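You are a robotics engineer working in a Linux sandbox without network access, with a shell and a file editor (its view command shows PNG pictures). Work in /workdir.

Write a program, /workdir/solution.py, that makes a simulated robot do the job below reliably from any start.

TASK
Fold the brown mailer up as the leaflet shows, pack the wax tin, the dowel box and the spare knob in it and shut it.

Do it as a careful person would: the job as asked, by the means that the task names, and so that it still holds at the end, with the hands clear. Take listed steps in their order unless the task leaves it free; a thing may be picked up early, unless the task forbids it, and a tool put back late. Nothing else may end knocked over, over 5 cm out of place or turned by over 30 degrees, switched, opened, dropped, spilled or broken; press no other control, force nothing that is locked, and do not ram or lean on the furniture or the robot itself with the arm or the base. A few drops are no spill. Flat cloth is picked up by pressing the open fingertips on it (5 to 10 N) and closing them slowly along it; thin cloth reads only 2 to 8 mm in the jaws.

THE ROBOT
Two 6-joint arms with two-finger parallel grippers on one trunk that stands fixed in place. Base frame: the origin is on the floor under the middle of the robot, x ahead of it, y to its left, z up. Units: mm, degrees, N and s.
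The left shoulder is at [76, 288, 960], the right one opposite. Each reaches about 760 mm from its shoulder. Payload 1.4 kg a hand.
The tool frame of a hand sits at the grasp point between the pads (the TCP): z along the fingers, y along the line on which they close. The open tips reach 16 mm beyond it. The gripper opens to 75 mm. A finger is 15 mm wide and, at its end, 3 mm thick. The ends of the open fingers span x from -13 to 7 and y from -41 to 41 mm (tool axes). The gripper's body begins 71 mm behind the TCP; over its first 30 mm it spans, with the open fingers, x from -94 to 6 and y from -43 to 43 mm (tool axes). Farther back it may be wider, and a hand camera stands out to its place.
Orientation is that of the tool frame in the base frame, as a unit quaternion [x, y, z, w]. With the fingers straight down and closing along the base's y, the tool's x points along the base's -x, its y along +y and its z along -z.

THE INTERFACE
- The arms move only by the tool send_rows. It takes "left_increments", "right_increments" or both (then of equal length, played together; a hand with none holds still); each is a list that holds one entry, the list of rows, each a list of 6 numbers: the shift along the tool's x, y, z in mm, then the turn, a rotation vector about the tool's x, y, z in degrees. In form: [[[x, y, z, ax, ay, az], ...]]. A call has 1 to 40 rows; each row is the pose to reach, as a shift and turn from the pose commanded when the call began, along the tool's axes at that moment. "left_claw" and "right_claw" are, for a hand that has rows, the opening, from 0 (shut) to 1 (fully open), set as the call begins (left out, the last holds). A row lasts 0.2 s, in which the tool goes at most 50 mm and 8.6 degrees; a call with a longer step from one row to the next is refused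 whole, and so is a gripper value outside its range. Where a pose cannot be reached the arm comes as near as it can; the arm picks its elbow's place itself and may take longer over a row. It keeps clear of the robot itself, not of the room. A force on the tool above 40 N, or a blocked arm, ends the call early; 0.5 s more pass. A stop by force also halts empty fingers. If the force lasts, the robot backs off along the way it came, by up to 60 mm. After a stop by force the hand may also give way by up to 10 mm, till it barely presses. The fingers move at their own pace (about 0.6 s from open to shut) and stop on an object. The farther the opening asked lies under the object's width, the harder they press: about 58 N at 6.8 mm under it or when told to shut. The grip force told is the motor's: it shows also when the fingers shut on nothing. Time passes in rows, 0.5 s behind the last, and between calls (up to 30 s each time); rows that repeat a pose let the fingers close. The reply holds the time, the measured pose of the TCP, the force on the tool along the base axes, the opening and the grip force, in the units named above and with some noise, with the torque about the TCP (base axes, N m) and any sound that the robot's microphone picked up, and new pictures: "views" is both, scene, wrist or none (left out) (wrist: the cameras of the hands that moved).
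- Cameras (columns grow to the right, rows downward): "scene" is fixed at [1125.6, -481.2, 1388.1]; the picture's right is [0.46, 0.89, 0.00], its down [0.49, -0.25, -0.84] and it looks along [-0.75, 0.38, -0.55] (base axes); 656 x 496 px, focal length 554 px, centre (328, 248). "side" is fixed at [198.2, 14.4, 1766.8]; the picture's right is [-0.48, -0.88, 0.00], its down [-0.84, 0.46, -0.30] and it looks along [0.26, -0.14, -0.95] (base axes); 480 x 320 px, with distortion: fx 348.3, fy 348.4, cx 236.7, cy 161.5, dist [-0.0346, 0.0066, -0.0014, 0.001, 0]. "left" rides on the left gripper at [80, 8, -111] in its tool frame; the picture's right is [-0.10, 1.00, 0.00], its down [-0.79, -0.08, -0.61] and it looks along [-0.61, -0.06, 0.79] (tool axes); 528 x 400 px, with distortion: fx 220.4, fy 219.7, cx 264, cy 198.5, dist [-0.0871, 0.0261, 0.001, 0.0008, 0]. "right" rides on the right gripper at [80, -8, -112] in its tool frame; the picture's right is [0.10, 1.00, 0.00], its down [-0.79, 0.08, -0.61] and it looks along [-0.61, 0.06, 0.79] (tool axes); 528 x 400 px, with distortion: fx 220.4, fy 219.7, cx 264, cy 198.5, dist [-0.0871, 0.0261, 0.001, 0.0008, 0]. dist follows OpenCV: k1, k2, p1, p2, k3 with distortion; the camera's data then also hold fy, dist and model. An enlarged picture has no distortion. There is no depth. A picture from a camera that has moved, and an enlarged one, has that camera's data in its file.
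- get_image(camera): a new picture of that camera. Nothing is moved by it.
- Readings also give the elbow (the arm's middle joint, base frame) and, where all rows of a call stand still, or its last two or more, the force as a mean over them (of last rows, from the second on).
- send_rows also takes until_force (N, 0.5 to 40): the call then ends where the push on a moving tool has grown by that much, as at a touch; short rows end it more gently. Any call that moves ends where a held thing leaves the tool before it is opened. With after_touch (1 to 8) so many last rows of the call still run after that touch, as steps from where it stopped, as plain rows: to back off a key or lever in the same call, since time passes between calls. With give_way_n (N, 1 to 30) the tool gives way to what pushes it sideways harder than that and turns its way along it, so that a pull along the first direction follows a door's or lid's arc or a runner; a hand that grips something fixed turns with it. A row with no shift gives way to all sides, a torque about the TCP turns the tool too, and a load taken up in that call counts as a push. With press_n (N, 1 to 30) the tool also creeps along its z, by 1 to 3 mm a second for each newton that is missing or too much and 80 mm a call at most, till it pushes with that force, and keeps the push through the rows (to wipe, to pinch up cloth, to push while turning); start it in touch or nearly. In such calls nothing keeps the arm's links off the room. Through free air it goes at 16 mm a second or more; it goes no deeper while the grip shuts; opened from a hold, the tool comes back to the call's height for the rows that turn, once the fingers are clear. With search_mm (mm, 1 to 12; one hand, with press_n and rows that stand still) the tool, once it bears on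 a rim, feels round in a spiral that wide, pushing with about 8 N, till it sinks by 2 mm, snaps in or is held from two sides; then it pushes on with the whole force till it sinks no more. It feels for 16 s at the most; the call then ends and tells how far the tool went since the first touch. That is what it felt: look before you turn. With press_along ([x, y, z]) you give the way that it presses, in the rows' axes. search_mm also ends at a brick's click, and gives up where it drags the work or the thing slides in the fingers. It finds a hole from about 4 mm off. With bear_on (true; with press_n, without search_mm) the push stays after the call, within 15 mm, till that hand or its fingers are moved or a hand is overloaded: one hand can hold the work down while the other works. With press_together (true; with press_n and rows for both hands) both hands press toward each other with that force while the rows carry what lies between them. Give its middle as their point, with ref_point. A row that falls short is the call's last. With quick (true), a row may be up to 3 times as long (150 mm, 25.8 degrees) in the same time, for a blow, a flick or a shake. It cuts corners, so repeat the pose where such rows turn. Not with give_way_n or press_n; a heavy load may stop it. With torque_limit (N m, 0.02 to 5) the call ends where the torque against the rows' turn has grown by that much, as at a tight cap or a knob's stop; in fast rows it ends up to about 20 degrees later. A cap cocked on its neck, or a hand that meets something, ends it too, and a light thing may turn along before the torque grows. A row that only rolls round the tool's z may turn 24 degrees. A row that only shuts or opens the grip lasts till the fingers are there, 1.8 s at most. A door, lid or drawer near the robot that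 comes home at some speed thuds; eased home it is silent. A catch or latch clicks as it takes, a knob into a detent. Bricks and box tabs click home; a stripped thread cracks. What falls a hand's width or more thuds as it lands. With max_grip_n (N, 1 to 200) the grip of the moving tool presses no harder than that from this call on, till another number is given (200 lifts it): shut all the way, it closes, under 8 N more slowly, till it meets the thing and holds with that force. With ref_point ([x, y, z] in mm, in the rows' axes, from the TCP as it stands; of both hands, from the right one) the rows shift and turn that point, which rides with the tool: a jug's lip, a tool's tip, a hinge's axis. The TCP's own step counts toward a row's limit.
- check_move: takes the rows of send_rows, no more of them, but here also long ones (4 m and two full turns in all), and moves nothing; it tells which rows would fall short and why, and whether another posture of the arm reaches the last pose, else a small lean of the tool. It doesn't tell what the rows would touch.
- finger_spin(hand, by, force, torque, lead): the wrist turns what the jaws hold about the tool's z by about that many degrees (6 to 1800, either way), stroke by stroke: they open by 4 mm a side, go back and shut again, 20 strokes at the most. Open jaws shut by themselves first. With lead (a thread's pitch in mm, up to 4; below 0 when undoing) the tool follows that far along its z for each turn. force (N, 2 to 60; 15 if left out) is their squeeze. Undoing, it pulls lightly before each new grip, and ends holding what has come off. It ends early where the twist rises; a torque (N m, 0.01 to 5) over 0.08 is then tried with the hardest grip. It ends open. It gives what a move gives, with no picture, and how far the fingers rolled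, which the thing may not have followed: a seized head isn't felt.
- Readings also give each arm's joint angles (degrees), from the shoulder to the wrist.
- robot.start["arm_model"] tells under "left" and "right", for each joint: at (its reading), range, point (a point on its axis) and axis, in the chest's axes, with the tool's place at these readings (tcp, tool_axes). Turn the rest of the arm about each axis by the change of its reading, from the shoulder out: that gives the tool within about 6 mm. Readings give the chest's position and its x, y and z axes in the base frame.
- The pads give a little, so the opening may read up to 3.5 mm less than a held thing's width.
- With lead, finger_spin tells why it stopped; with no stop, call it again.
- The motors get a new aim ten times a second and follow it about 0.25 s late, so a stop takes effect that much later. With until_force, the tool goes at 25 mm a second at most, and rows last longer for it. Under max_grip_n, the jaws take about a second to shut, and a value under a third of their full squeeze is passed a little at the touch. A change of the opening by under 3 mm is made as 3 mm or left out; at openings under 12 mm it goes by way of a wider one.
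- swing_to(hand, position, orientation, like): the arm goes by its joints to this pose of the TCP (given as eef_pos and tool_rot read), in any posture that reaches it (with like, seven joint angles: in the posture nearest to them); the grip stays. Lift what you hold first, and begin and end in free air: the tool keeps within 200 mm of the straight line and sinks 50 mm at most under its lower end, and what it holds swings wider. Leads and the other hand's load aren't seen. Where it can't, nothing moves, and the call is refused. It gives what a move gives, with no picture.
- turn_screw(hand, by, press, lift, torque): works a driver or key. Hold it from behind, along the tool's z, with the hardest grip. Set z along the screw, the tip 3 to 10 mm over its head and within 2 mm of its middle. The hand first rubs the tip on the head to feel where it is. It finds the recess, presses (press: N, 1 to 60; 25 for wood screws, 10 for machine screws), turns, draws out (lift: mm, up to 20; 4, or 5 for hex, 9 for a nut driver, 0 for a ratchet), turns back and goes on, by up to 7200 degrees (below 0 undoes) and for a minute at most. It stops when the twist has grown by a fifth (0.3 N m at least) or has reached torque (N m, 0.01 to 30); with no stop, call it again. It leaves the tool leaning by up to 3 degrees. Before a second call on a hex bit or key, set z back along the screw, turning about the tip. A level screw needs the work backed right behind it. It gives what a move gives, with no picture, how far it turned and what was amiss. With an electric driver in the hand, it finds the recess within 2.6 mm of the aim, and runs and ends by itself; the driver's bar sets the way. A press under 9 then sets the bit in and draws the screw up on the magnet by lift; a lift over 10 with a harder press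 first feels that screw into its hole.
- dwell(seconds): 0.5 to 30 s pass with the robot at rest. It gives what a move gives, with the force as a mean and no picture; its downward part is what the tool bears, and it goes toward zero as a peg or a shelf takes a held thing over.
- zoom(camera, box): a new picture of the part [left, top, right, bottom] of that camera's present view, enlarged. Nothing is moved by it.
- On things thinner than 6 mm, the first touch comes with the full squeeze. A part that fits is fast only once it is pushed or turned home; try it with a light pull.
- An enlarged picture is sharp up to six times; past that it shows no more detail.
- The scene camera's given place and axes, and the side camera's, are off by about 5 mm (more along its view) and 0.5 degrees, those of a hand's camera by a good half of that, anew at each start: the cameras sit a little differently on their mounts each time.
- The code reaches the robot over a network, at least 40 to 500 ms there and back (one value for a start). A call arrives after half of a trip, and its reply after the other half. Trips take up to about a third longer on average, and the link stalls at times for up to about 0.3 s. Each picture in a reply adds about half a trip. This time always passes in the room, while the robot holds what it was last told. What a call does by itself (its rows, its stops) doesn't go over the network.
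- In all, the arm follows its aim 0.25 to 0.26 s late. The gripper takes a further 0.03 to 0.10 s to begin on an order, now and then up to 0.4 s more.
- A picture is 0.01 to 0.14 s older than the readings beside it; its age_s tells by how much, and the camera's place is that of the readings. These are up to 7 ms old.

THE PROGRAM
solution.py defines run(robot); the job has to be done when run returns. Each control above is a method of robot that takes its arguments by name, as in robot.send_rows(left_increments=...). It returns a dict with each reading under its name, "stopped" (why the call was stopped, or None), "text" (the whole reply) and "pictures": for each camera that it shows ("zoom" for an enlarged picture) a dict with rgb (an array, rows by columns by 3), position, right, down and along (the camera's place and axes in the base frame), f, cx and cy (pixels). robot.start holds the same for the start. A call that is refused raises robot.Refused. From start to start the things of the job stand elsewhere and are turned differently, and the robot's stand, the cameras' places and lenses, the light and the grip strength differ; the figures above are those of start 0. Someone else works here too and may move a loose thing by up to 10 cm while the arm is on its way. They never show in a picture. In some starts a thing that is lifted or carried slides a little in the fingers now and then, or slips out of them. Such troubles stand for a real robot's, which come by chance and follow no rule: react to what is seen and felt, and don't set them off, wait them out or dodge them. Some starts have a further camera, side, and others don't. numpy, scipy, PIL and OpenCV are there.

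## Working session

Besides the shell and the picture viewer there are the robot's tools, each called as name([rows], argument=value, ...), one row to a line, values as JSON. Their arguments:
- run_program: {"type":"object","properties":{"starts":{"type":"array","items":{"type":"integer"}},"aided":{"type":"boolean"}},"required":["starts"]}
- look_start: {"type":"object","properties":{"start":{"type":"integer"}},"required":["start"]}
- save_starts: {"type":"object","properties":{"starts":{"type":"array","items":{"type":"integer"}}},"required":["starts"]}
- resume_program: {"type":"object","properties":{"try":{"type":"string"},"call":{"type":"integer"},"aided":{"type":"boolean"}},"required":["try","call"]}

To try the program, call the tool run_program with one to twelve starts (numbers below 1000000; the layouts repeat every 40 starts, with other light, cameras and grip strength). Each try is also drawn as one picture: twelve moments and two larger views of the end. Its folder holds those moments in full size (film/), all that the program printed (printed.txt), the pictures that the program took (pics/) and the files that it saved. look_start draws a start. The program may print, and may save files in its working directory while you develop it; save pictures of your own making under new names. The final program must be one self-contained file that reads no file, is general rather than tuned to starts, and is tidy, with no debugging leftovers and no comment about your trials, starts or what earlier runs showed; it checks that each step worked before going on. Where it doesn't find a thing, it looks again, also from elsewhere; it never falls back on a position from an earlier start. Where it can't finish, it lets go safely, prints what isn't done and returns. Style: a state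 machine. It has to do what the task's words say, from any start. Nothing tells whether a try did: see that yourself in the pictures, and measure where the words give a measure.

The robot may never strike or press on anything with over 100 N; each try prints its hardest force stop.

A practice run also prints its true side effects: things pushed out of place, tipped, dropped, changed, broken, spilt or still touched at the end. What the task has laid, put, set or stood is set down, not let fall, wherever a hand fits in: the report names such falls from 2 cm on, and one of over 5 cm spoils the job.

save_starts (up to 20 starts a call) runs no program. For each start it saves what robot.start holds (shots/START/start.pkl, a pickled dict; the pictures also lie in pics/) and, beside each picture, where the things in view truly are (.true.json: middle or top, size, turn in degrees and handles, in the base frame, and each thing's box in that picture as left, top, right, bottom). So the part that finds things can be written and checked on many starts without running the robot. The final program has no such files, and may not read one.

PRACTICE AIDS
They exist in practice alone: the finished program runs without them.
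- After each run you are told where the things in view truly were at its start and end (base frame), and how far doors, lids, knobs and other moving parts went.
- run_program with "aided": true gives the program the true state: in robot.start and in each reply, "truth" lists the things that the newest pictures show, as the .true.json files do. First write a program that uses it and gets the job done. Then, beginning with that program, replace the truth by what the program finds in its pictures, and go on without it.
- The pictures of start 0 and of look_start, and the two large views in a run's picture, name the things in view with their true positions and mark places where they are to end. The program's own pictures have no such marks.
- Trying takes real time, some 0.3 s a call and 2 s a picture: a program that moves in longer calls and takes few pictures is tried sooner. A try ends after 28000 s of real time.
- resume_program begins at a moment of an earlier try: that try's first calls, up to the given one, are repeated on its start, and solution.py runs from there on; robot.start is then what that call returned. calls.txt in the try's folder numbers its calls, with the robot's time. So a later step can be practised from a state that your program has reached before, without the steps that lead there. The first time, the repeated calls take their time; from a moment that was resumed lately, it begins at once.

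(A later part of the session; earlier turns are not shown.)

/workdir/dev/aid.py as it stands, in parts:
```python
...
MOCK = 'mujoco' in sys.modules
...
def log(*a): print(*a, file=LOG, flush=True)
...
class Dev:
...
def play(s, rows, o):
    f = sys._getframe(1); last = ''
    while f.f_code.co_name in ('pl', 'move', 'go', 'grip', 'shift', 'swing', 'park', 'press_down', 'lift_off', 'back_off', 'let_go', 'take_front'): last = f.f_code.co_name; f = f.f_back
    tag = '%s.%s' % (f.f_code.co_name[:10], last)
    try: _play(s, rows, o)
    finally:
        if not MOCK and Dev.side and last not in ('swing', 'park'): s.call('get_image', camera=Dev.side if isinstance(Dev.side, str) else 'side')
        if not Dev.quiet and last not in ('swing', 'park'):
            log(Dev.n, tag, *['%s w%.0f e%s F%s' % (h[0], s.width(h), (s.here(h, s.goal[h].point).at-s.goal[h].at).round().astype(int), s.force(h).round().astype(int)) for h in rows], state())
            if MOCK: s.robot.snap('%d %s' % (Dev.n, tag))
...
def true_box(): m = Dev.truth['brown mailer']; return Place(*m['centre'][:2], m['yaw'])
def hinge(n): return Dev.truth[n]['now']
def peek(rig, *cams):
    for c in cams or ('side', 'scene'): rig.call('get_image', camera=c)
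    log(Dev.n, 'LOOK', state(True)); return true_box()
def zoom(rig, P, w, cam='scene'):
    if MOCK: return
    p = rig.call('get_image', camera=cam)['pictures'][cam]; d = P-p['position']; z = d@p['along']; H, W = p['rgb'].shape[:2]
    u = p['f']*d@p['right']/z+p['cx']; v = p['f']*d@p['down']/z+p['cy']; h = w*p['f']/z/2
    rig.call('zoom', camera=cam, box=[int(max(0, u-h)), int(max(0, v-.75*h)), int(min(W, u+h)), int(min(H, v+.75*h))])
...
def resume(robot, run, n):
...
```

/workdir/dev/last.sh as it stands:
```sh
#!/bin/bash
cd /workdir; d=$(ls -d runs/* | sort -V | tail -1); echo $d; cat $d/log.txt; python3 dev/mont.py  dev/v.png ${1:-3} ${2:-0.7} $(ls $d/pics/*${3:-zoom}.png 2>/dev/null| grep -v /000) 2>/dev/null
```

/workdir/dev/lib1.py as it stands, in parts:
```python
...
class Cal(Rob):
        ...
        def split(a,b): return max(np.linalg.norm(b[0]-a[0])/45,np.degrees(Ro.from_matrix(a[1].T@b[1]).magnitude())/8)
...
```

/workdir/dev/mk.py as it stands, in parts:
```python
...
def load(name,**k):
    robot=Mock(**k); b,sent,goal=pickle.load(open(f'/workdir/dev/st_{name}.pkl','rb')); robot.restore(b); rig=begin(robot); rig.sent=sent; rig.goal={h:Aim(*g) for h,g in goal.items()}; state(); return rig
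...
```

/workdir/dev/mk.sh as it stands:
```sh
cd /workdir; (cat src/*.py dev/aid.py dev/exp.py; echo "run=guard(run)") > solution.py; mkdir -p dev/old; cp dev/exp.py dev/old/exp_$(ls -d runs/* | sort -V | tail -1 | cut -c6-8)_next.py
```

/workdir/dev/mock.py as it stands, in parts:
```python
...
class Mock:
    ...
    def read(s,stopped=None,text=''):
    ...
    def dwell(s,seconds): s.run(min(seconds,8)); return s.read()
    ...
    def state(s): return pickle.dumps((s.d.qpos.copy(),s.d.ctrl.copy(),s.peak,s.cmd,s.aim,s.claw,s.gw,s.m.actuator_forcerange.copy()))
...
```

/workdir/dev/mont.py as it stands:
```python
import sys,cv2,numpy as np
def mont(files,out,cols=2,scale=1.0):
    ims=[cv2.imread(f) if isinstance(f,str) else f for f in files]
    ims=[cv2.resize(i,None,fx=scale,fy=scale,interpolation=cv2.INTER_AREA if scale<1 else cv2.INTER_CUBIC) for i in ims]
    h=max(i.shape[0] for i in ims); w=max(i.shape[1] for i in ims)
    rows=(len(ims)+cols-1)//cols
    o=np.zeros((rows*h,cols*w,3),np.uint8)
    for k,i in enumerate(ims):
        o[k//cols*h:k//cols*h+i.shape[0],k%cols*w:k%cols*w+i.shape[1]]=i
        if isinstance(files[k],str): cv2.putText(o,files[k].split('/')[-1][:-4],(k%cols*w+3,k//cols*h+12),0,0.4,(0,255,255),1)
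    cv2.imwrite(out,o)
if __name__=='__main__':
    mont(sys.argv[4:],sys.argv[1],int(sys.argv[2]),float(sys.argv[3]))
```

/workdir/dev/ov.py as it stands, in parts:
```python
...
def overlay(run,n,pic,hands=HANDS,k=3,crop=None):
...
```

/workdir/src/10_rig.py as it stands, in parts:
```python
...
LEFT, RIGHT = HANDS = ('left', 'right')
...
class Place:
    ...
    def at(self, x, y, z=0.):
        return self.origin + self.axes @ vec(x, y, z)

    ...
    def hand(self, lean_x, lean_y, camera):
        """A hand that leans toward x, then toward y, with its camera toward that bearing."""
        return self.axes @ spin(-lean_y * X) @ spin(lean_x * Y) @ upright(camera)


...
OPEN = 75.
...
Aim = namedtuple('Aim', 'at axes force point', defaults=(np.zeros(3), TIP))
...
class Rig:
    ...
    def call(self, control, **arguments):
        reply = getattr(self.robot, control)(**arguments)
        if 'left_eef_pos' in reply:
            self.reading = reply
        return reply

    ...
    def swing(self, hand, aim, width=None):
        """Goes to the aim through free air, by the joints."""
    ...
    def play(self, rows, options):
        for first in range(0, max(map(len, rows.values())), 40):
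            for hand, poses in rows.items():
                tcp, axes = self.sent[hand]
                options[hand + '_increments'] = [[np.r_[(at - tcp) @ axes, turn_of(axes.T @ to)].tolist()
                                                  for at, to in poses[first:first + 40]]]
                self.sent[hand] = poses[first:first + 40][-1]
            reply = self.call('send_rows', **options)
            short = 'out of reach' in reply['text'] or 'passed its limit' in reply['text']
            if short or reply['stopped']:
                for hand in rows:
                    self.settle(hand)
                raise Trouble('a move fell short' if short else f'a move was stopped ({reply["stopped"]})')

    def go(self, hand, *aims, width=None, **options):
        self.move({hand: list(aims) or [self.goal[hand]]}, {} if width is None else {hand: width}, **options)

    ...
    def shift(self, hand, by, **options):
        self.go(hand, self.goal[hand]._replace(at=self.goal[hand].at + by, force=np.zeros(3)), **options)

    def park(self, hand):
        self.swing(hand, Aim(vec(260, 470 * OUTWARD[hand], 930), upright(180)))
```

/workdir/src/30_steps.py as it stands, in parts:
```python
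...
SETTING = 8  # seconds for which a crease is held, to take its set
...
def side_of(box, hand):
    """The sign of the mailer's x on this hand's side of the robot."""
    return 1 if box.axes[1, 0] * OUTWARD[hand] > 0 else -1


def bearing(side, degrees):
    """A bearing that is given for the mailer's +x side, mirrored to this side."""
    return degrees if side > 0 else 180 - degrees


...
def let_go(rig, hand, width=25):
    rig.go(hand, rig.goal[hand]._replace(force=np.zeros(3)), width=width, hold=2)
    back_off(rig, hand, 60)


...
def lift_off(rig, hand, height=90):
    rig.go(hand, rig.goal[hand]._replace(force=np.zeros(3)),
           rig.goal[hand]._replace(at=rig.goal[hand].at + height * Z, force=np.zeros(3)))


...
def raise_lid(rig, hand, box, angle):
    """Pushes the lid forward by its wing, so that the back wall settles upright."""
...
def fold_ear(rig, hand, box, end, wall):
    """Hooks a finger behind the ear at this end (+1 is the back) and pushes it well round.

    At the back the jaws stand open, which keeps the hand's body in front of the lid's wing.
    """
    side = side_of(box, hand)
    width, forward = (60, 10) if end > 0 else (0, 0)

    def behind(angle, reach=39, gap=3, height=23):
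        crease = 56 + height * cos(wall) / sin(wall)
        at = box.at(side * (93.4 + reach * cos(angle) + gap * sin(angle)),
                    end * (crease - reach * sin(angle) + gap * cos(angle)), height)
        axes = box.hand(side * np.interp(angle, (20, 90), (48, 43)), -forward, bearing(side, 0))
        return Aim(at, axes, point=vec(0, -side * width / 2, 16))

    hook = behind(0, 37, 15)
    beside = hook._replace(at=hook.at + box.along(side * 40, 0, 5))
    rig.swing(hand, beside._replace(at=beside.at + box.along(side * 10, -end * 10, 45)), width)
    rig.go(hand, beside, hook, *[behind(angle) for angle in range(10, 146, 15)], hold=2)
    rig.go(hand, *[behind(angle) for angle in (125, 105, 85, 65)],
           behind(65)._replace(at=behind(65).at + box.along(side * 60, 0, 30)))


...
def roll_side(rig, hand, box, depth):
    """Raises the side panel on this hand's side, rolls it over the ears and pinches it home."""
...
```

```bash
cd /workdir; sh dev/last.sh | cut -c1-200
```

```text
runs/042_start9
211 run.lift_off r w75 e[-1  0  0] F[ 0  1 -1] 387,4,741,-91 bw=72 rfe=-5 lfe=-5 fw=88
214 LOOK 387,4,741,-91 bw=72 rfe=-5 lfe~-5 fw=88
222 fold_ear.go l w60 e[-1  0  0] F[0 0 0] 389,4,741,-92 lbe=146 fw=80
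224 fold_ear.go l w60 e[-1  1 -2] F[ 1 -1 -1] 389,4,741,-92 lbe=76
227 fold_ear.go l w0 e[ 1  1 -1] F[1 0 0] 389,3,741,-92 lfe=149
229 fold_ear.go l w0 e[-1  0 -1] F[ 2  0 -1] 389,3,741,-92 lfe=78
234 LOOK 389,3,741,-92 lbe=76 bw=73 rfe=-5 lfe=78 fw=80
242 fold_ear.go r w60 e[-1 -1 -1] F[ 0 -1  0] 389,2,741,-92 rbe=151
244 fold_ear.go r w60 e[-1  0 -2] F[ 0  0 -1] 389,2,741,-92 rbe=78
247 fold_ear.go r w0 e[ 1 -1 -1] F[ 2  0 -1] 390,2,741,-92 rfe=147
249 fold_ear.go r w0 e[-2  0 -1] F[ 0  0 -1] 390,2,741,-92 rfe=77
252 LOOK 390,2,741,-92 lbe=76 bw=74 rfe=77 lfe=78 fw=80 rbe=78
370.3 29.57424045112914
254 roll_side.go l w2 e[0 0 1] F[0 0 2] 390,10,779,-93 low=23 fw=88
257 roll_side.go r w0 e[ 0  1 -3] F[ 1  0 -1] 390,10,779,-93 lfe=81
259 roll_side.move r w0 e[ 0 -2 -3] F[-1  0 -1] l w2 e[ 2 -4  2] F[-1  0  2] 392,-1,742,-93 low=10 rfe=86 lfe=78 row=45
261 roll_side.go l w2 e[ 2 -2  0] F[1 0 9] 392,-1,741,-93 row=47
263 roll_side.go r w0 e[-1 -2 -2] F[ 2  0 -1] 392,-1,741,-93 rfe=89 rbe=85 row=76
265 roll_side.go r w30 e[-1 -2 -1] F[ 1 -1 -1] 392,0,741,-93 rbe=89 row=89
267 roll_side.go r w30 e[ 2 -1  2] F[-1 -2  3] 392,0,741,-93 riw=54 rbe=97
269 roll_side.go r w30 e[4 0 3] F[-1 -2  3] 392,0,741,-93 riw=95 rbe=92
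271 roll_side.go r w32 e[8 2 9] F[-4 -3 18] 392,0,741,-93 riw=112 rbe=90
273 roll_side.go r w6 e[ 8 -3  8] F[-4 -4 17] 392,0,741,-93 bw=76 riw=128
275 roll_side.let_go r w30 e[11  6  8] F[ 0 -1 11] 392,0,741,-93 riw=109
   text stopped in row 3 (right hand): the held thing left the tool; the commanded pose is now the measured one
277 roll_side.let_go r w30 e[0 0 0] F[-1  0  0] 391,-1,741,-93 low=7 riw=78 rbe=87 row=82
g:642 run:655 roll_side:571 let_go:350 back_off:327 shift:291 go:282 move:255 play:606 play:279  Trouble('a move was stopped (stopped in row 3 (right hand): the held thing left the tool; the commanded
```

```bash
cd /workdir; ls runs/042_start9/pics | grep png | tr '\n' ' '; python3 - <<'E'
import pickle
out={}
with open('/workdir/runs/042_start9/state.pkl','rb') as f:
    while True:
        try: k,b=pickle.load(f)
        except EOFError: break
        out[k]=pickle.loads(b)
for k in range(254,278):
    if k in out:
        T=out[k][3]; print(k,{n:(round(t['now']),k-t['n']) for n,t in T.items() if n.startswith('right') and 'now' in t and 'wing' not in n})
print(out[277][3]['right inner wall'])
E
```

```text
247_scene.png 250_side.png 251_scene.png 260_scene.png 262_scene.png 265_scene.png 267_scene.png 271_side.png 272_scene.png 280_scene.png 282_scene.png 285_scene.png 287_scene.png 289_side.png 290_scene.png 292_side.png 295_side.png 297_side.png 299_side.png 301_side.png 303_side.png 305_side.png 307_side.png 309_side.png 312_side.png 314_side.png 316_side.png 254 {'right front ear': (76, 0), 'right inner wall': (0, 5), 'right wall top': (0, 5), 'right back ear': (78, 0), 'right outer wall': (0, 5)}
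255 {'right front ear': (76, 0), 'right inner wall': (0, 0), 'right wall top': (0, 0), 'right back ear': (78, 1), 'right outer wall': (0, 0)}
256 {'right front ear': (76, 0), 'right inner wall': (0, 0), 'right wall top': (0, 0), 'right back ear': (78, 0), 'right outer wall': (0, 0)}
257 {'right front ear': (76, 0), 'right inner wall': (0, 0), 'right wall top': (0, 0), 'right back ear': (78, 0), 'right outer wall': (0, 0)}
258 {'right front ear': (86, 0), 'right inner wall': (1, 0), 'right wall top': (1, 0), 'right back ear': (78, 0), 'right outer wall': (45, 0)}
259 {'right front ear': (86, 0), 'right inner wall': (1, 0), 'right wall top': (1, 0), 'right back ear': (78, 0), 'right outer wall': (45, 0)}
260 {'right front ear': (86, 0), 'right inner wall': (1, 0), 'right wall top': (1, 0), 'right back ear': (78, 0), 'right outer wall': (47, 0)}
261 {'right front ear': (86, 0), 'right inner wall': (1, 0), 'right wall top': (1, 0), 'right back ear': (78, 0), 'right outer wall': (47, 0)}
262 {'right front ear': (89, 0), 'right inner wall': (1, 0), 'right wall top': (1, 0), 'right back ear': (85, 0), 'right outer wall': (76, 0)}
263 {'right front ear': (89, 0), 'right inner wall': (1, 0), 'right wall top': (1, 1), 'right back ear': (85, 0), 'right outer wall': (76, 0)}
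264 {'right front ear': (90, 0), 'right inner wall': (1, 0), 'right wall top': (1, 2), 'right back ear': (89, 0), 'right outer wall': (89, 0)}
265 {'right front ear': (90, 0), 'right inner wall': (1, 0), 'right wall top': (1, 3), 'right back ear': (89, 0), 'right outer wall': (89, 0)}
266 {'right front ear': (90, 0), 'right inner wall': (54, 0), 'right wall top': (1, 4), 'right back ear': (97, 0), 'right outer wall': (90, 0)}
267 {'right front ear': (90, 0), 'right inner wall': (54, 0), 'right wall top': (1, 5), 'right back ear': (97, 0), 'right outer wall': (90, 0)}
268 {'right front ear': (90, 0), 'right inner wall': (96, 0), 'right wall top': (1, 6), 'right back ear': (92, 0), 'right outer wall': (90, 0)}
269 {'right front ear': (90, 0), 'right inner wall': (95, 0), 'right wall top': (1, 7), 'right back ear': (92, 0), 'right outer wall': (90, 0)}
270 {'right front ear': (90, 0), 'right inner wall': (112, 0), 'right wall top': (1, 8), 'right back ear': (90, 0), 'right outer wall': (90, 0)}
271 {'right front ear': (90, 0), 'right inner wall': (112, 0), 'right wall top': (1, 9), 'right back ear': (90, 0), 'right outer wall': (90, 0)}
272 {'right front ear': (90, 0), 'right inner wall': (128, 0), 'right wall top': (1, 10), 'right back ear': (90, 0), 'right outer wall': (90, 0)}
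273 {'right front ear': (90, 0), 'right inner wall': (128, 0), 'right wall top': (1, 11), 'right back ear': (90, 0), 'right outer wall': (90, 0)}
274 {'right front ear': (90, 0), 'right inner wall': (109, 0), 'right wall top': (1, 12), 'right back ear': (89, 0), 'right outer wall': (89, 0)}
275 {'right front ear': (90, 0), 'right inner wall': (109, 0), 'right wall top': (1, 13), 'right back ear': (89, 0), 'right outer wall': (89, 0)}
276 {'right front ear': (89, 0), 'right inner wall': (78, 0), 'right wall top': (1, 14), 'right back ear': (87, 0), 'right outer wall': (82, 0)}
277 {'right front ear': (89, 0), 'right inner wall': (78, 0), 'right wall top': (1, 15), 'right back ear': (87, 0), 'right outer wall': (82, 0)}
{'name': 'brown mailer right inner wall', 'centre': [386.0, -77.0, 796.0], 'handles': [[387.0, -58.0, 793.0]], 'moves': 'turns', 'axis': [-1.0, 0.06, 0.0], 'pivot': [385.0, -103.0, 799.0], 'now': 77.7, 'shut_open': [90.0, 0.0], 'n': 277}
```

View /workdir/runs/042_start9/film.png

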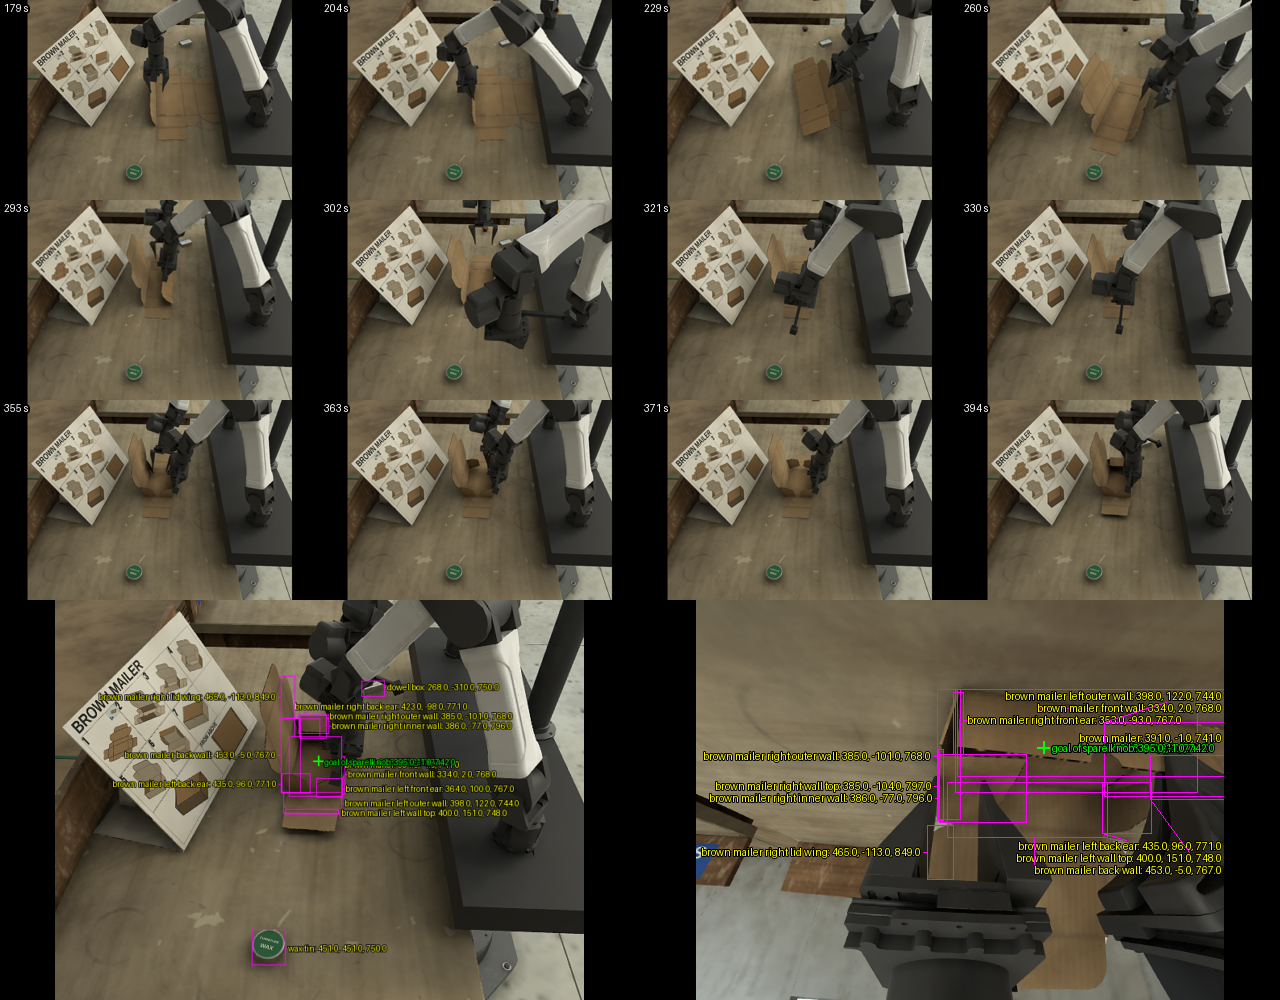

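```bash
cd /workdir; python3 - <<'E'
p='dev/aid.py'; s=open(p).read()
s=s.replace("if not MOCK and Dev.side and last not in ('swing', 'park'): s.call('get_image', camera=Dev.side if isinstance(Dev.side, str) else 'side')",
"if not MOCK and Dev.side and last not in ('swing', 'park'): [s.call('get_image', camera=c) for c in (Dev.side if isinstance(Dev.side, str) else 'side').split()]")
open(p,'w').write(s)
p='src/10_rig.py'; s=open(p).read()
s=s.replace("""            short = 'out of reach' in reply['text'] or 'passed its limit' in reply['text']
""","""            short = not reply['stopped'] and ('out of reach' in reply['text'] or 'passed its limit' in reply['text'])
""")
open(p,'w').write(s)
E
cat > dev/exp.py <<'E'
def run(robot):
    rig=resume(robot,'042_start9',252); Dev.side='scene'; Dev.quiet=False; depth=29.6; box=true_box()
    raise_lid(rig,RIGHT,box,hinge('back wall')); rig.park(RIGHT); peek(rig)
    Dev.side='scene right'
    try: roll_side(rig,RIGHT,box,depth)
    except Trouble as e: log(e)
    rig.shift(RIGHT,60*Z); rig.park(RIGHT); peek(rig)
E
sh dev/mk.sh; grep -n "short" dev/old/*.py dev/lib*.py | head -5; grep -h "text" runs/0[23]*/log.txt | cut -c1-250 | sort | uniq -c | sort -rn | head -12
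```

```text
dev/lib0.py:83:            if 'out of reach' in r['text'] or 'passed its limit' in r['text']: raise SystemError('short')
dev/lib1.py:65:            if 'out of reach' in r['text'] or 'passed its limit' in r['text']: raise SystemError('short')
      1   text ['left hand out of reach, approached as far as the arm can: row 8 (row 8: the arm would meet the other arm; short by 13.0 mm and 4.0 degrees)']
      1   text ["left hand out of reach, approached as far as the arm can: row 7 (row 7: the arm would meet the robot's body; short by 27.0 mm and 0.0 degrees)"]
      1    text stopped in row 13 (left hand): the force on the tool passed its limit at 47 N (the readings are from after the stop); the commanded pose is now the measured one
      1    text  left hand out of reach, approached as far as the arm can: row 7 (row 7: the arm would meet the other arm; short by 5.0 mm and 0.0 degrees)
```

resume_program(try="042_start9", call=252, aided=true)

```text
start 9: the program ran to its end; ended at 410 s after 51 calls; force stops 0; side effects: care box front is still touched; picture: runs/043_start9/film.png
truly, at the start (base frame, mm): brown mailer middle [321.0, 111.0, 741.0], turned -61.0 degrees; wax tin middle [451.0, 451.0, 750.0], turned 166.0 degrees; brown mailer inside top [325.0, 113.0, 742.0], turned -61.0 degrees; dowel box middle [268.0, -310.0, 750.0], turned -151.0 degrees; spare knob middle [451.0, -114.0, 751.0], turned 59.0 degrees; brown mailer left back ear middle [336.0, 254.0, 741.0], turned to 0.0 degrees (shut 90.0, open 0.0); brown mailer back wall middle [394.0, 151.0, 741.0], turned to -0.0 degrees (shut 90.0, open 0.0); brown mailer left outer wall middle [263.0, 219.0, 741.0], turned to -0.0 degrees (shut 90.0, open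 0.0); brown mailer left wall top middle [249.0, 245.0, 741.0], turned to 0.0 degrees (shut 90.0, open 0.0); brown mailer left lid wing middle [416.0, 285.0, 741.0], turned to 0.0 degrees (shut 90.0, open 0.0); brown mailer right front ear middle [306.0, -31.0, 741.0], turned to -0.0 degrees (shut 90.0, open 0.0); brown mailer left inner wall middle [235.0, 270.0, 741.0], turned to 0.0 degrees (shut 90.0, open 0.0); brown mailer lid middle [466.0, 190.0, 741.0], turned to -0.0 degrees (shut 90.0, open 0.0); brown mailer right inner wall middle [408.0, -48.0, 741.0], turned to 0.0 degrees (shut 90.0, open 0.0); brown mailer left front ear middle [193.0, 176.0, 741.0], turned to -0.0 degrees (shut 90.0, open 0.0); brown mailer right wall top middle [394.0, -23.0, 741.0], turned to 0.0 degrees (shut 90.0, open 0.0)
truly, at the end (base frame, mm): brown mailer middle [393.0, 0.0, 741.0], turned -92.0 degrees; wax tin middle [451.0, 451.0, 750.0], turned 166.0 degrees; brown mailer inside top [397.0, 0.0, 742.0], turned -92.0 degrees; dowel box middle [268.0, -310.0, 750.0], turned -151.0 degrees; spare knob middle [378.0, -451.0, 751.0], turned 59.0 degrees; brown mailer left front ear middle [364.0, 100.0, 767.0], turned to 77.5 degrees (shut 90.0, open 0.0); brown mailer front wall middle [336.0, 3.0, 768.0], turned to 89.1 degrees (shut 90.0, open 0.0); brown mailer left outer wall middle [398.0, 123.0, 745.0], turned to 9.5 degrees (shut 90.0, open 0.0); brown mailer left back ear middle [433.0, 98.0, 770.0], turned to 75.5 degrees (shut 90.0, open 0.0); brown mailer left wall top middle [399.0, 151.0, 750.0], turned to 0.0 degrees (shut 90.0, open 0.0); brown mailer back wall middle [453.0, -2.0, 768.0], turned to 81.5 degrees (shut 90.0, open 0.0); brown mailer left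 inner wall middle [400.0, 180.0, 755.0], turned to 0.1 degrees (shut 90.0, open 0.0); brown mailer left lid wing middle [469.0, 104.0, 851.0], turned to 0.1 degrees (shut 90.0, open 0.0); brown mailer lid middle [464.0, -3.0, 849.0], turned to 0.8 degrees (shut 90.0, open 0.0); brown mailer right front ear middle [357.0, -93.0, 767.0], turned to 86.6 degrees (shut 90.0, open 0.0); brown mailer right inner wall middle [388.0, -107.0, 800.0], turned to 68.9 degrees (shut 90.0, open 0.0)
truly, parts that move: brown mailer left back ear turns from 90 (shut) to 0 (open) degrees: 0 at the start, -0.8 to 146 on the way, 75.5 at the end; brown mailer back wall turns from 90 (shut) to 0 (open) degrees: -0 at the start, -0 to 91.9 on the way, 81.5 at the end; brown mailer left outer wall turns from 90 (shut) to 0 (open) degrees: -0 at the start, -0 to 23.3 on the way, 9.5 at the end; brown mailer left wall top turns from 90 (shut) to 0 (open) degrees: 0 at the start, 0 to 0 on the way, 0 at the end; brown mailer left lid wing turns from 90 (shut) to 0 (open) degrees: 0 at the start, 0 to 0.8 on the way, 0.1 at the end; brown mailer right front ear turns from 90 (shut) to 0 (open) degrees: -0 at the start, -5.4 to 147.3 on the way, 86.6 at the end; brown mailer left inner wall turns from 90 (shut) to 0 (open) degrees: 0 at the start, 0 to 0.1 on the way, 0.1 at the end; brown mailer lid turns from 90 (shut) to 0 (open) degrees: -0 at the start, -0.3 to 5.8 on the way, 0.8 at the end
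```

```bash
cd /workdir; sh dev/last.sh 4 0.7 right | cut -c1-200
```

```text
runs/043_start9
255 raise_lid.go r w0 e[4 1 2] F[4 0 0] 388,2,753,-92 lbe=76 bw=92 rfe=76 lid=6 lfe=78 fw=92 rbe=78 rlw=16
257 raise_lid.go r w0 e[-1  2  0] F[-2  0 -1] 389,2,741,-92 bw=84 lid=1 fw=80 rlw=3
260 LOOK 389,2,741,-92 lbe=76 bw=84 rfe=76 lfe=78 fw=80 rbe=78 rlw~3
263 roll_side.go l w2 e[ 2 -1  1] F[0 0 2] 392,8,779,-93 low=23 fw=88
267 roll_side.go r w0 e[ 1  0 -2] F[ 1 -2 -2] 392,8,779,-93 lfe=81
270 roll_side.move r w0 e[ 1 -2 -4] F[ 0  0 -2] l w2 e[ 2 -3  2] F[-1  1  1] 393,-1,742,-92 low=10 rfe=86 riw=2 lfe=78 rwt=2 row=43
273 roll_side.go l w2 e[ 1 -1  0] F[ 0 -1 12] 393,-1,742,-93
276 roll_side.go r w0 e[ 0 -2 -2] F[ 1 -1 -1] 393,-1,741,-93 bw=78 rfe=88 rbe=86 row=75
279 roll_side.go r w30 e[-1 -2 -1] F[ 2 -1 -1] 393,-1,741,-93 rbe=89 row=88
282 roll_side.go r w30 e[ 1 -1  2] F[-3 -3  4] 393,0,741,-92 rfe=90 riw=30 rwt=66 rbe=98 row=90
285 roll_side.go r w30 e[4 1 3] F[-2 -1  2] 393,0,741,-92 riw=66 rwt=58 rbe=94
288 roll_side.go r w30 e[4 2 2] F[-1 -1  2] 393,0,741,-92 riw=96 rwt=52 rbe=91
291 roll_side.go r w5 e[ 4 -2  4] F[-3 -2 13] 393,0,741,-92 bw=81 riw=124 rwt=56
294 roll_side.let_go r w30 e[ 5 -2  5] F[0 1 0] 393,0,741,-92 riw=114 rwt=48 rbe=89
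297 roll_side.let_go r w30 e[ 0  0 -2] F[ 1 -1 -1] 393,0,741,-92 rfe=88 riw=72 rwt=34 rbe=84 row=63
300 run.shift r w30 e[ 0 -1 -2] F[ 0  0 -1] 393,0,741,-92 riw=69 rbe=81 row=51
303 LOOK 393,0,741,-92 lbe=76 bw=82 low=10 rfe=87 riw=69 lfe=78 rwt~33 fw=89 rbe~80 row~51 rlw~3
```

```bash
cd /workdir; ls runs/043_start9/pics | grep right.png | tr '\n' ' '; python3 dev/mont.py dev/v.png 3 1.0 $(ls runs/043_start9/pics/*right.png | tail -9 | head -6 )
```

```text
306_right.png 310_right.png 313_right.png 316_right.png 319_right.png 322_right.png 325_right.png 328_right.png 331_right.png 334_right.png 337_right.png 340_right.png 343_right.png 
```

View /workdir/dev/v.png

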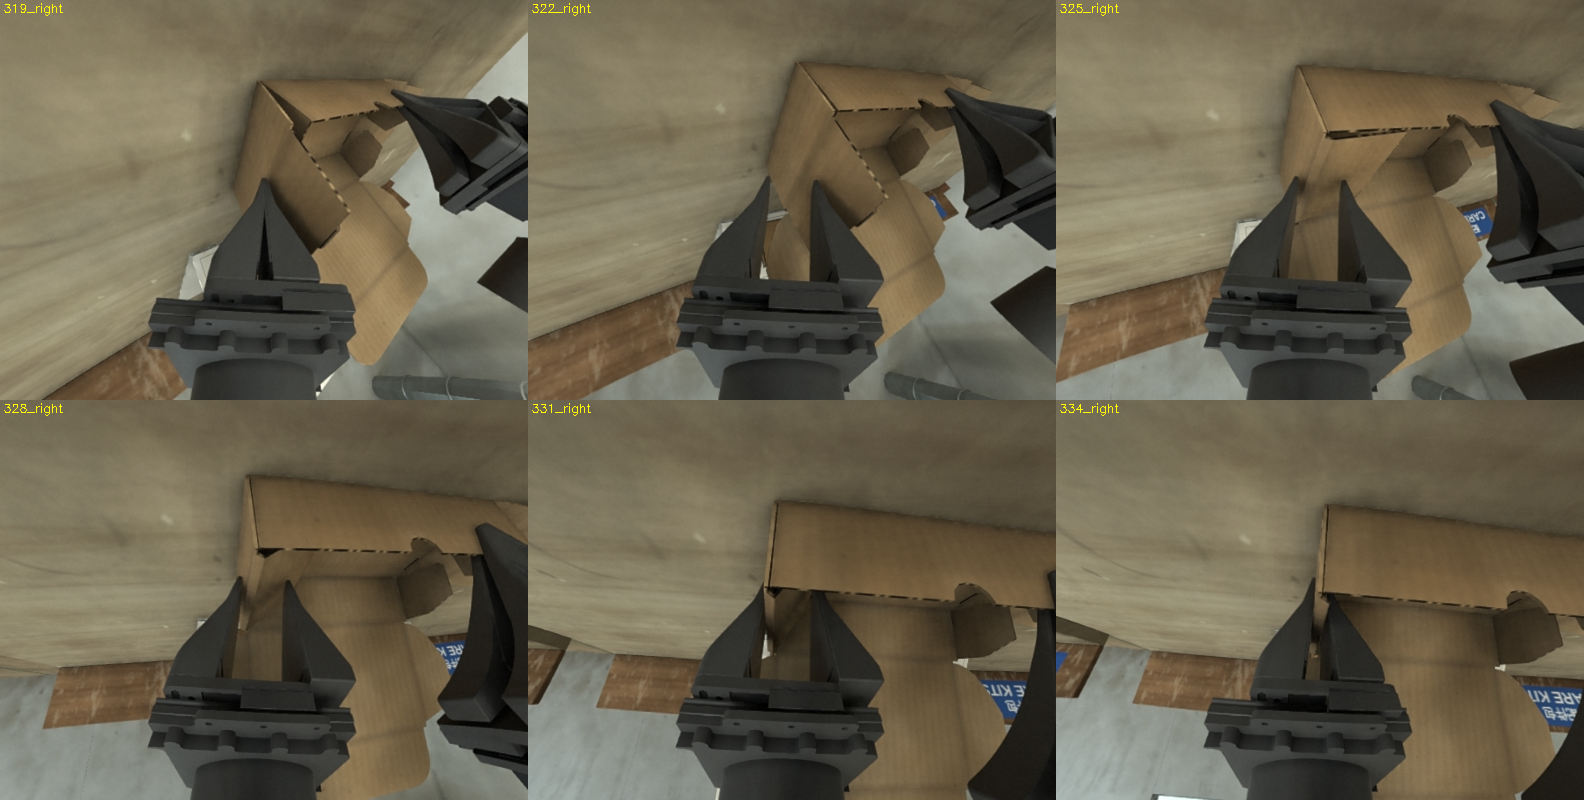

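```bash
cd /workdir
python3 - <<'E'
p='src/30_steps.py'; s=open(p).read()
s=s.replace("""    rig.go(hand, beside, hook, *[behind(angle) for angle in range(10, 146, 15)], hold=2)
""","""    rig.go(hand, beside, hook, *[behind(angle) for angle in np.linspace(10, 152, 10)])
    rig.dwell(SETTING)
""")
open(p,'w').write(s)
E
cat > dev/exp.py <<'E'
def run(robot):
    rig=resume(robot,'042_start9',252); Dev.side='right'; Dev.quiet=False; depth=29.6; box=true_box()
    fold_ear(rig,RIGHT,box,1,74); fold_ear(rig,RIGHT,box,-1,80)
    raise_lid(rig,RIGHT,box,hinge('back wall')); rig.park(RIGHT); peek(rig)
    Dev.side='scene right'
    try: roll_side(rig,RIGHT,box,depth)
    except Trouble as e: log(e)
    rig.shift(RIGHT,60*Z); rig.park(RIGHT); peek(rig)
E
sh dev/mk.sh
```

```text
(no output)
```

resume_program(try="042_start9", call=252, aided=true)

```text
start 9: the program ran to its end; ended at 448 s after 63 calls; force stops 0; side effects: care box front is still touched; picture: runs/044_start9/film.png
truly, at the start (base frame, mm): brown mailer middle [321.0, 111.0, 741.0], turned -61.0 degrees; wax tin middle [451.0, 451.0, 750.0], turned 166.0 degrees; brown mailer inside top [325.0, 113.0, 742.0], turned -61.0 degrees; dowel box middle [268.0, -310.0, 750.0], turned -151.0 degrees; spare knob middle [451.0, -114.0, 751.0], turned 59.0 degrees; brown mailer left back ear middle [336.0, 254.0, 741.0], turned to 0.0 degrees (shut 90.0, open 0.0); brown mailer back wall middle [394.0, 151.0, 741.0], turned to -0.0 degrees (shut 90.0, open 0.0); brown mailer left outer wall middle [263.0, 219.0, 741.0], turned to -0.0 degrees (shut 90.0, open 0.0); brown mailer left wall top middle [249.0, 245.0, 741.0], turned to 0.0 degrees (shut 90.0, open 0.0); brown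 mailer left lid wing middle [416.0, 285.0, 741.0], turned to 0.0 degrees (shut 90.0, open 0.0); brown mailer right front ear middle [306.0, -31.0, 741.0], turned to -0.0 degrees (shut 90.0, open 0.0); brown mailer left inner wall middle [235.0, 270.0, 741.0], turned to 0.0 degrees (shut 90.0, open 0.0); brown mailer lid middle [466.0, 190.0, 741.0], turned to -0.0 degrees (shut 90.0, open 0.0); brown mailer right inner wall middle [408.0, -48.0, 741.0], turned to 0.0 degrees (shut 90.0, open 0.0); brown mailer left front ear middle [193.0, 176.0, 741.0], turned to -0.0 degrees (shut 90.0, open 0.0); brown mailer right wall top middle [394.0, -23.0, 741.0], turned to 0.0 degrees (shut 90.0, open 0.0)
truly, at the end (base frame, mm): brown mailer middle [393.0, 1.0, 741.0], turned -92.0 degrees; wax tin middle [451.0, 451.0, 750.0], turned 166.0 degrees; brown mailer inside top [397.0, 1.0, 742.0], turned -92.0 degrees; dowel box middle [268.0, -310.0, 750.0], turned -151.0 degrees; spare knob middle [378.0, -451.0, 751.0], turned 59.0 degrees; brown mailer left front ear middle [365.0, 101.0, 767.0], turned to 77.4 degrees (shut 90.0, open 0.0); brown mailer front wall middle [337.0, 3.0, 768.0], turned to 88.9 degrees (shut 90.0, open 0.0); brown mailer left outer wall middle [398.0, 123.0, 745.0], turned to 9.1 degrees (shut 90.0, open 0.0); brown mailer left back ear middle [432.0, 99.0, 769.0], turned to 75.5 degrees (shut 90.0, open 0.0); brown mailer left wall top middle [400.0, 152.0, 750.0], turned to 0.1 degrees (shut 90.0, open 0.0); brown mailer back wall middle [452.0, -2.0, 768.0], turned to 84.3 degrees (shut 90.0, open 0.0); brown mailer left inner wall middle [401.0, 181.0, 755.0], turned to 0.1 degrees (shut 90.0, open 0.0); brown mailer left lid wing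 middle [464.0, 106.0, 851.0], turned to 0.1 degrees (shut 90.0, open 0.0); brown mailer lid middle [459.0, -2.0, 849.0], turned to 1.0 degrees (shut 90.0, open 0.0); brown mailer right inner wall middle [390.0, -90.0, 770.0], turned to 105.2 degrees (shut 90.0, open 0.0); brown mailer right wall top middle [390.0, -93.0, 796.0], turned to 73.3 degrees (shut 90.0, open 0.0)
truly, parts that move: brown mailer left back ear turns from 90 (shut) to 0 (open) degrees: 0 at the start, 0 to 75.8 on the way, 75.5 at the end; brown mailer back wall turns from 90 (shut) to 0 (open) degrees: -0 at the start, -0 to 91.9 on the way, 84.3 at the end; brown mailer left outer wall turns from 90 (shut) to 0 (open) degrees: -0 at the start, -0 to 23.6 on the way, 9.1 at the end; brown mailer left wall top turns from 90 (shut) to 0 (open) degrees: 0 at the start, 0 to 0.1 on the way, 0.1 at the end; brown mailer left lid wing turns from 90 (shut) to 0 (open) degrees: 0 at the start, 0 to 0.1 on the way, 0.1 at the end; brown mailer right front ear turns from 90 (shut) to 0 (open) degrees: -0 at the start, -0 to 151.4 on the way, 89.5 at the end; brown mailer left inner wall turns from 90 (shut) to 0 (open) degrees: 0 at the start, 0 to 0.1 on the way, 0.1 at the end; brown mailer lid turns from 90 (shut) to 0 (open) degrees: -0 at the start, -0.2 to 5.4 on the way, 1 at the end
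```

```bash
cd /workdir; sh dev/last.sh 4 0.7 right | cut -c1-200
```

```text
runs/044_start9
255 fold_ear.go r w60 e[-1 -2 -1] F[-2 -1  1] 390,2,741,-92 lbe=76 bw=73 rfe=137 lfe=78 fw=80 rbe=154
258 fold_ear.go r w60 e[-1  1 -2] F[ 0  1 -2] 390,2,741,-92 rfe=78 rbe=92
261 fold_ear.go r w0 e[ 1 -2 -1] F[0 1 0] 390,2,741,-92 rfe=151
264 fold_ear.go r w0 e[ 1 -1 -1] F[0 1 0] 390,2,741,-92 rfe=90
267 raise_lid.go r w0 e[ 6 -1  1] F[3 0 1] 388,2,753,-92 bw=92 lid=5 fw=92 rlw=13
269 raise_lid.go r w0 e[-1 -1  2] F[ 0  0 -1] 390,2,741,-92 bw=84 lid=1 fw=80 rlw=1
272 LOOK 390,2,741,-92 lbe=76 bw=84 rfe=90 lfe=78 fw=80 rbe=92
275 roll_side.go l w2 e[ 3 -1  1] F[-1 -1  3] 393,8,779,-93 low=24 lfe=79 fw=88
279 roll_side.go r w0 e[ 1 -2  0] F[ 1  0 -1] 393,8,779,-93 lfe=81
282 roll_side.move r w0 e[ 1 -2 -2] F[ 2 -2 -2] l w2 e[ 2 -2  1] F[0 2 4] 393,0,742,-92 low=9 lfe=77 fw=90 row=46
285 roll_side.go l w2 e[ 2 -1  0] F[ 1  1 12] 393,0,741,-93
288 roll_side.go r w0 e[-1 -1 -1] F[ 1 -2 -1] 393,0,741,-93 row=76
291 roll_side.go r w30 e[-1 -2 -1] F[ 0 -1 -1] 393,0,741,-92 rwt=2 row=88
294 roll_side.go r w30 e[1 0 1] F[-1 -1  2] 393,0,741,-92 rfe=94 riw=16 rwt=81 row=90
297 roll_side.go r w30 e[3 1 3] F[-1  0  2] 393,0,741,-92 rfe=92 riw=34 rwt=88
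300 roll_side.go r w30 e[3 2 2] F[ 0 -1  2] 393,0,741,-92 rfe=90 riw=55 rwt=93
303 roll_side.go r w6 e[ 3 -2  3] F[-1  0 11] 393,1,741,-92 riw=105 rwt=75 rbe=90
306 roll_side.let_go r w30 e[ 4 -3  4] F[0 0 0] 393,1,741,-92 rwt=73
309 roll_side.let_go r w30 e[ 0  0 -1] F[ 1  1 -1] 393,1,741,-92
312 run.shift r w30 e[ 0  2 -3] F[ 0  0 -1] 393,1,741,-92
315 LOOK 393,1,741,-92 lbe=76 bw=84 low=9 rfe=90 riw=105 lfe=77 rwt~73 fw=89 rbe~90 row~90
```

```bash
cd /workdir; cat > dev/exp.py <<'E'
def run(robot):
    rig=resume(robot,'044_start9',315); Dev.side='scene right'; Dev.quiet=False; depth=29.6; box=true_box()
    log(robot.start.keys()); log(robot.start['text'])
    side=side_of(box,RIGHT)
    def look():
        a=Aim(box.at(side*95,0,75),box.hand(-side*0,-15,bearing(side,-150)))
        rig.swing(RIGHT,a,OPEN); r=rig.call('get_image',camera='right'); zoom(rig,box.at(side*91,0,5),130,'right')
    for F in (12,30):
        ax=box.hand(side*25,0,bearing(side,0))
        rig.swing(RIGHT,Aim(box.at(side*91,0,90),ax),50)
        rig.go(RIGHT,Aim(box.at(side*91,0,60),ax),Aim(box.at(side*91,0,55),ax),Aim(box.at(side*91,0,55),ax,F*Z),hold=3)
        log(rig.reading['text'][-300:])
        lift_off(rig,RIGHT,40); peek(rig,'right','scene')
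    rig.park(RIGHT); zoom(rig,box.at(side*91,0,5),130); let_go(rig,LEFT,40); rig.park(LEFT); zoom(rig,box.at(side*91,0,5),130); peek(rig)
E
sh dev/mk.sh
```

```text
(no output)
```

resume_program(try="044_start9", call=315, aided=true)

```text
start 9: the program ran to its end; ended at 476 s after 32 calls; force stops 0; side effects: none; picture: runs/045_start9/film.png
truly, at the start (base frame, mm): brown mailer middle [321.0, 111.0, 741.0], turned -61.0 degrees; wax tin middle [451.0, 451.0, 750.0], turned 166.0 degrees; brown mailer inside top [325.0, 113.0, 742.0], turned -61.0 degrees; dowel box middle [268.0, -310.0, 750.0], turned -151.0 degrees; spare knob middle [451.0, -114.0, 751.0], turned 59.0 degrees; brown mailer left back ear middle [336.0, 254.0, 741.0], turned to 0.0 degrees (shut 90.0, open 0.0); brown mailer back wall middle [394.0, 151.0, 741.0], turned to -0.0 degrees (shut 90.0, open 0.0); brown mailer left outer wall middle [263.0, 219.0, 741.0], turned to -0.0 degrees (shut 90.0, open 0.0); brown mailer left wall top middle [249.0, 245.0, 741.0], turned to 0.0 degrees (shut 90.0, open 0.0); brown mailer left lid wing middle [416.0, 285.0, 741.0], turned to 0.0 degrees (shut 90.0, open 0.0); brown mailer right front ear middle [306.0, -31.0, 741.0], turned to -0.0 degrees (shut 90.0, open 0.0); brown mailer left inner wall middle [235.0, 270.0, 741.0], turned to 0.0 degrees (shut 90.0, open 0.0); brown mailer lid middle [466.0, 190.0, 741.0], turned to -0.0 degrees (shut 90.0, open 0.0); brown mailer right inner wall middle [408.0, -48.0, 741.0], turned to 0.0 degrees (shut 90.0, open 0.0); brown mailer left front ear middle [193.0, 176.0, 741.0], turned to -0.0 degrees (shut 90.0, open 0.0); brown mailer right wall top middle [394.0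, -23.0, 741.0], turned to 0.0 degrees (shut 90.0, open 0.0)
truly, at the end (base frame, mm): brown mailer middle [393.0, 1.0, 741.0], turned -92.0 degrees; wax tin middle [451.0, 451.0, 750.0], turned 166.0 degrees; brown mailer inside top [397.0, 1.0, 742.0], turned -92.0 degrees; dowel box middle [268.0, -310.0, 750.0], turned -151.0 degrees; spare knob middle [378.0, -451.0, 751.0], turned 59.0 degrees; brown mailer left inner wall middle [401.0, 181.0, 755.0], turned to 0.1 degrees (shut 90.0, open 0.0); brown mailer right wall top middle [388.0, -130.0, 784.0], turned to 49.0 degrees (shut 90.0, open 0.0); brown mailer left wall top middle [400.0, 152.0, 750.0], turned to 0.1 degrees (shut 90.0, open 0.0); brown mailer right inner wall middle [389.0, -105.0, 796.0], turned to 61.6 degrees (shut 90.0, open 0.0); brown mailer right lid wing middle [455.0, -109.0, 851.0], turned to 1.4 degrees (shut 90.0, open 0.0); brown mailer right outer wall middle [389.0, -113.0, 761.0], turned to 48.6 degrees (shut 90.0, open 0.0); brown mailer left front ear middle [365.0, 101.0, 767.0], turned to 77.4 degrees (shut 90.0, open 0.0); brown mailer left outer wall middle [398.0, 123.0, 745.0], turned to 9.1 degrees (shut 90.0, open 0.0); brown mailer left lid wing middle [465.0, 106.0, 851.0], turned to 0.1 degrees (shut 90.0, open 0.0); brown mailer right front ear middle [357.0, -91.0, 767.0], turned to 89.8 degrees (shut 90.0, open 0.0); brown mailer left back ear middle [433.0, 99.0, 769.0], turned to 75.5 degrees (shut 90.0, open 0.0)
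truly, parts that move: brown mailer left back ear turns from 90 (shut) to 0 (open) degrees: 0 at the start, 0 to 75.8 on the way, 75.5 at the end; brown mailer back wall turns from 90 (shut) to 0 (open) degrees: -0 at the start, -0 to 91.9 on the way, 83.9 at the end; brown mailer left outer wall turns from 90 (shut) to 0 (open) degrees: -0 at the start, -0 to 23.6 on the way, 9.1 at the end; brown mailer left wall top turns from 90 (shut) to 0 (open) degrees: 0 at the start, 0 to 0.1 on the way, 0.1 at the end; brown mailer left lid wing turns from 90 (shut) to 0 (open) degrees: 0 at the start, 0 to 0.1 on the way, 0.1 at the end; brown mailer right front ear turns from 90 (shut) to 0 (open) degrees: -0 at the start, -0 to 151.4 on the way, 89.8 at the end; brown mailer left inner wall turns from 90 (shut) to 0 (open) degrees: 0 at the start, 0 to 0.1 on the way, 0.1 at the end; brown mailer lid turns from 90 (shut) to 0 (open) degrees: -0 at the start, -0.2 to 5.4 on the way, 1 at the end
```

```bash
cd /workdir; sh dev/last.sh 2 1 | cut -c1-300
```

```text
runs/045_start9
dict_keys(['stopped', 'text', 'clock', 'left_eef_pos', 'left_tool_rot', 'left_force', 'left_moment', 'left_gripper_width', 'left_grip_force', 'left_joint angles', 'left_elbow', 'right_eef_pos', 'right_tool_rot', 'right_force', 'right_moment', 'right_gripper_width', 'right_grip_force', 'right_joint a
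taken
319 run.go r w50 e[-1 -2  2] F[ 1  0 18] 393,1,741,-92 lbe=76 bw=84 low=9 rfe~90 riw=106 lfe=77 rwt=72 fw=89 rbe=90 row=90
: 50.2
right_grip_force: 0.0
right_joint angles: [28.5, 27.7, 0.0, 110.0, 28.4, 68.9, -57.1]
right_elbow: [184.9, -231.9, 1193.8]
right joints allow a turn about the tool's z of: [180.0, -60.0]
chest position: [-0.3, -0.1, 960.0]
chest axes: [[1.0, 0.0, 0.0003], [0.0, 1.0, 0.0], [-0.0003, 0.0, 1.0]]
322 run.lift_off r w50 e[ 0  0 -2] F[-1  0 -1] 393,1,741,-92 riw=62 rwt=48 rbe=88 row=52
324 LOOK 393,1,741,-92 lbe=76 bw~84 low=9 rfe=90 riw=62 lfe=77 rwt=48 fw=89 rbe=88 row=52
328 run.go r w50 e[-6 -8 -4] F[ 2  1 26] 393,1,741,-92 riw=65 rwt=53 rbe=82 row=47

right_grip_force: 0.2
right_joint angles: [28.5, 28.3, 0.0, 110.2, 29.3, 69.9, -57.3]
right_elbow: [187.9, -231.1, 1191.9]
right joints allow a turn about the tool's z of: [180.0, -60.0]
chest position: [-0.3, 0.0, 960.0]
chest axes: [[1.0, 0.0, 0.0004], [0.0, 1.0, -0.0001], [-0.0004, 0.0001, 1.0]]
331 run.lift_off r w50 e[ 1 -1 -1] F[ 0  0 -2] 393,1,741,-92 riw=62 rwt=49 rbe=87 row=49
333 LOOK 393,1,741,-92 lbe=76 bw~85 low=9 rfe=90 riw=62 lfe=77 rwt=49 fw=89 rbe=87 row=49
339 run.let_go l w40 e[ 0 -1  0] F[-1  2  0] 393,1,741,-92
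342 run.let_go l w40 e[-1  0  0] F[ 1 -1  0] 393,1,741,-92
347 LOOK 393,1,741,-92 lbe=76 bw~84 low=9 rfe=90 riw=62 lfe=77 rwt=49 fw~88 rbe~87 row=49
```

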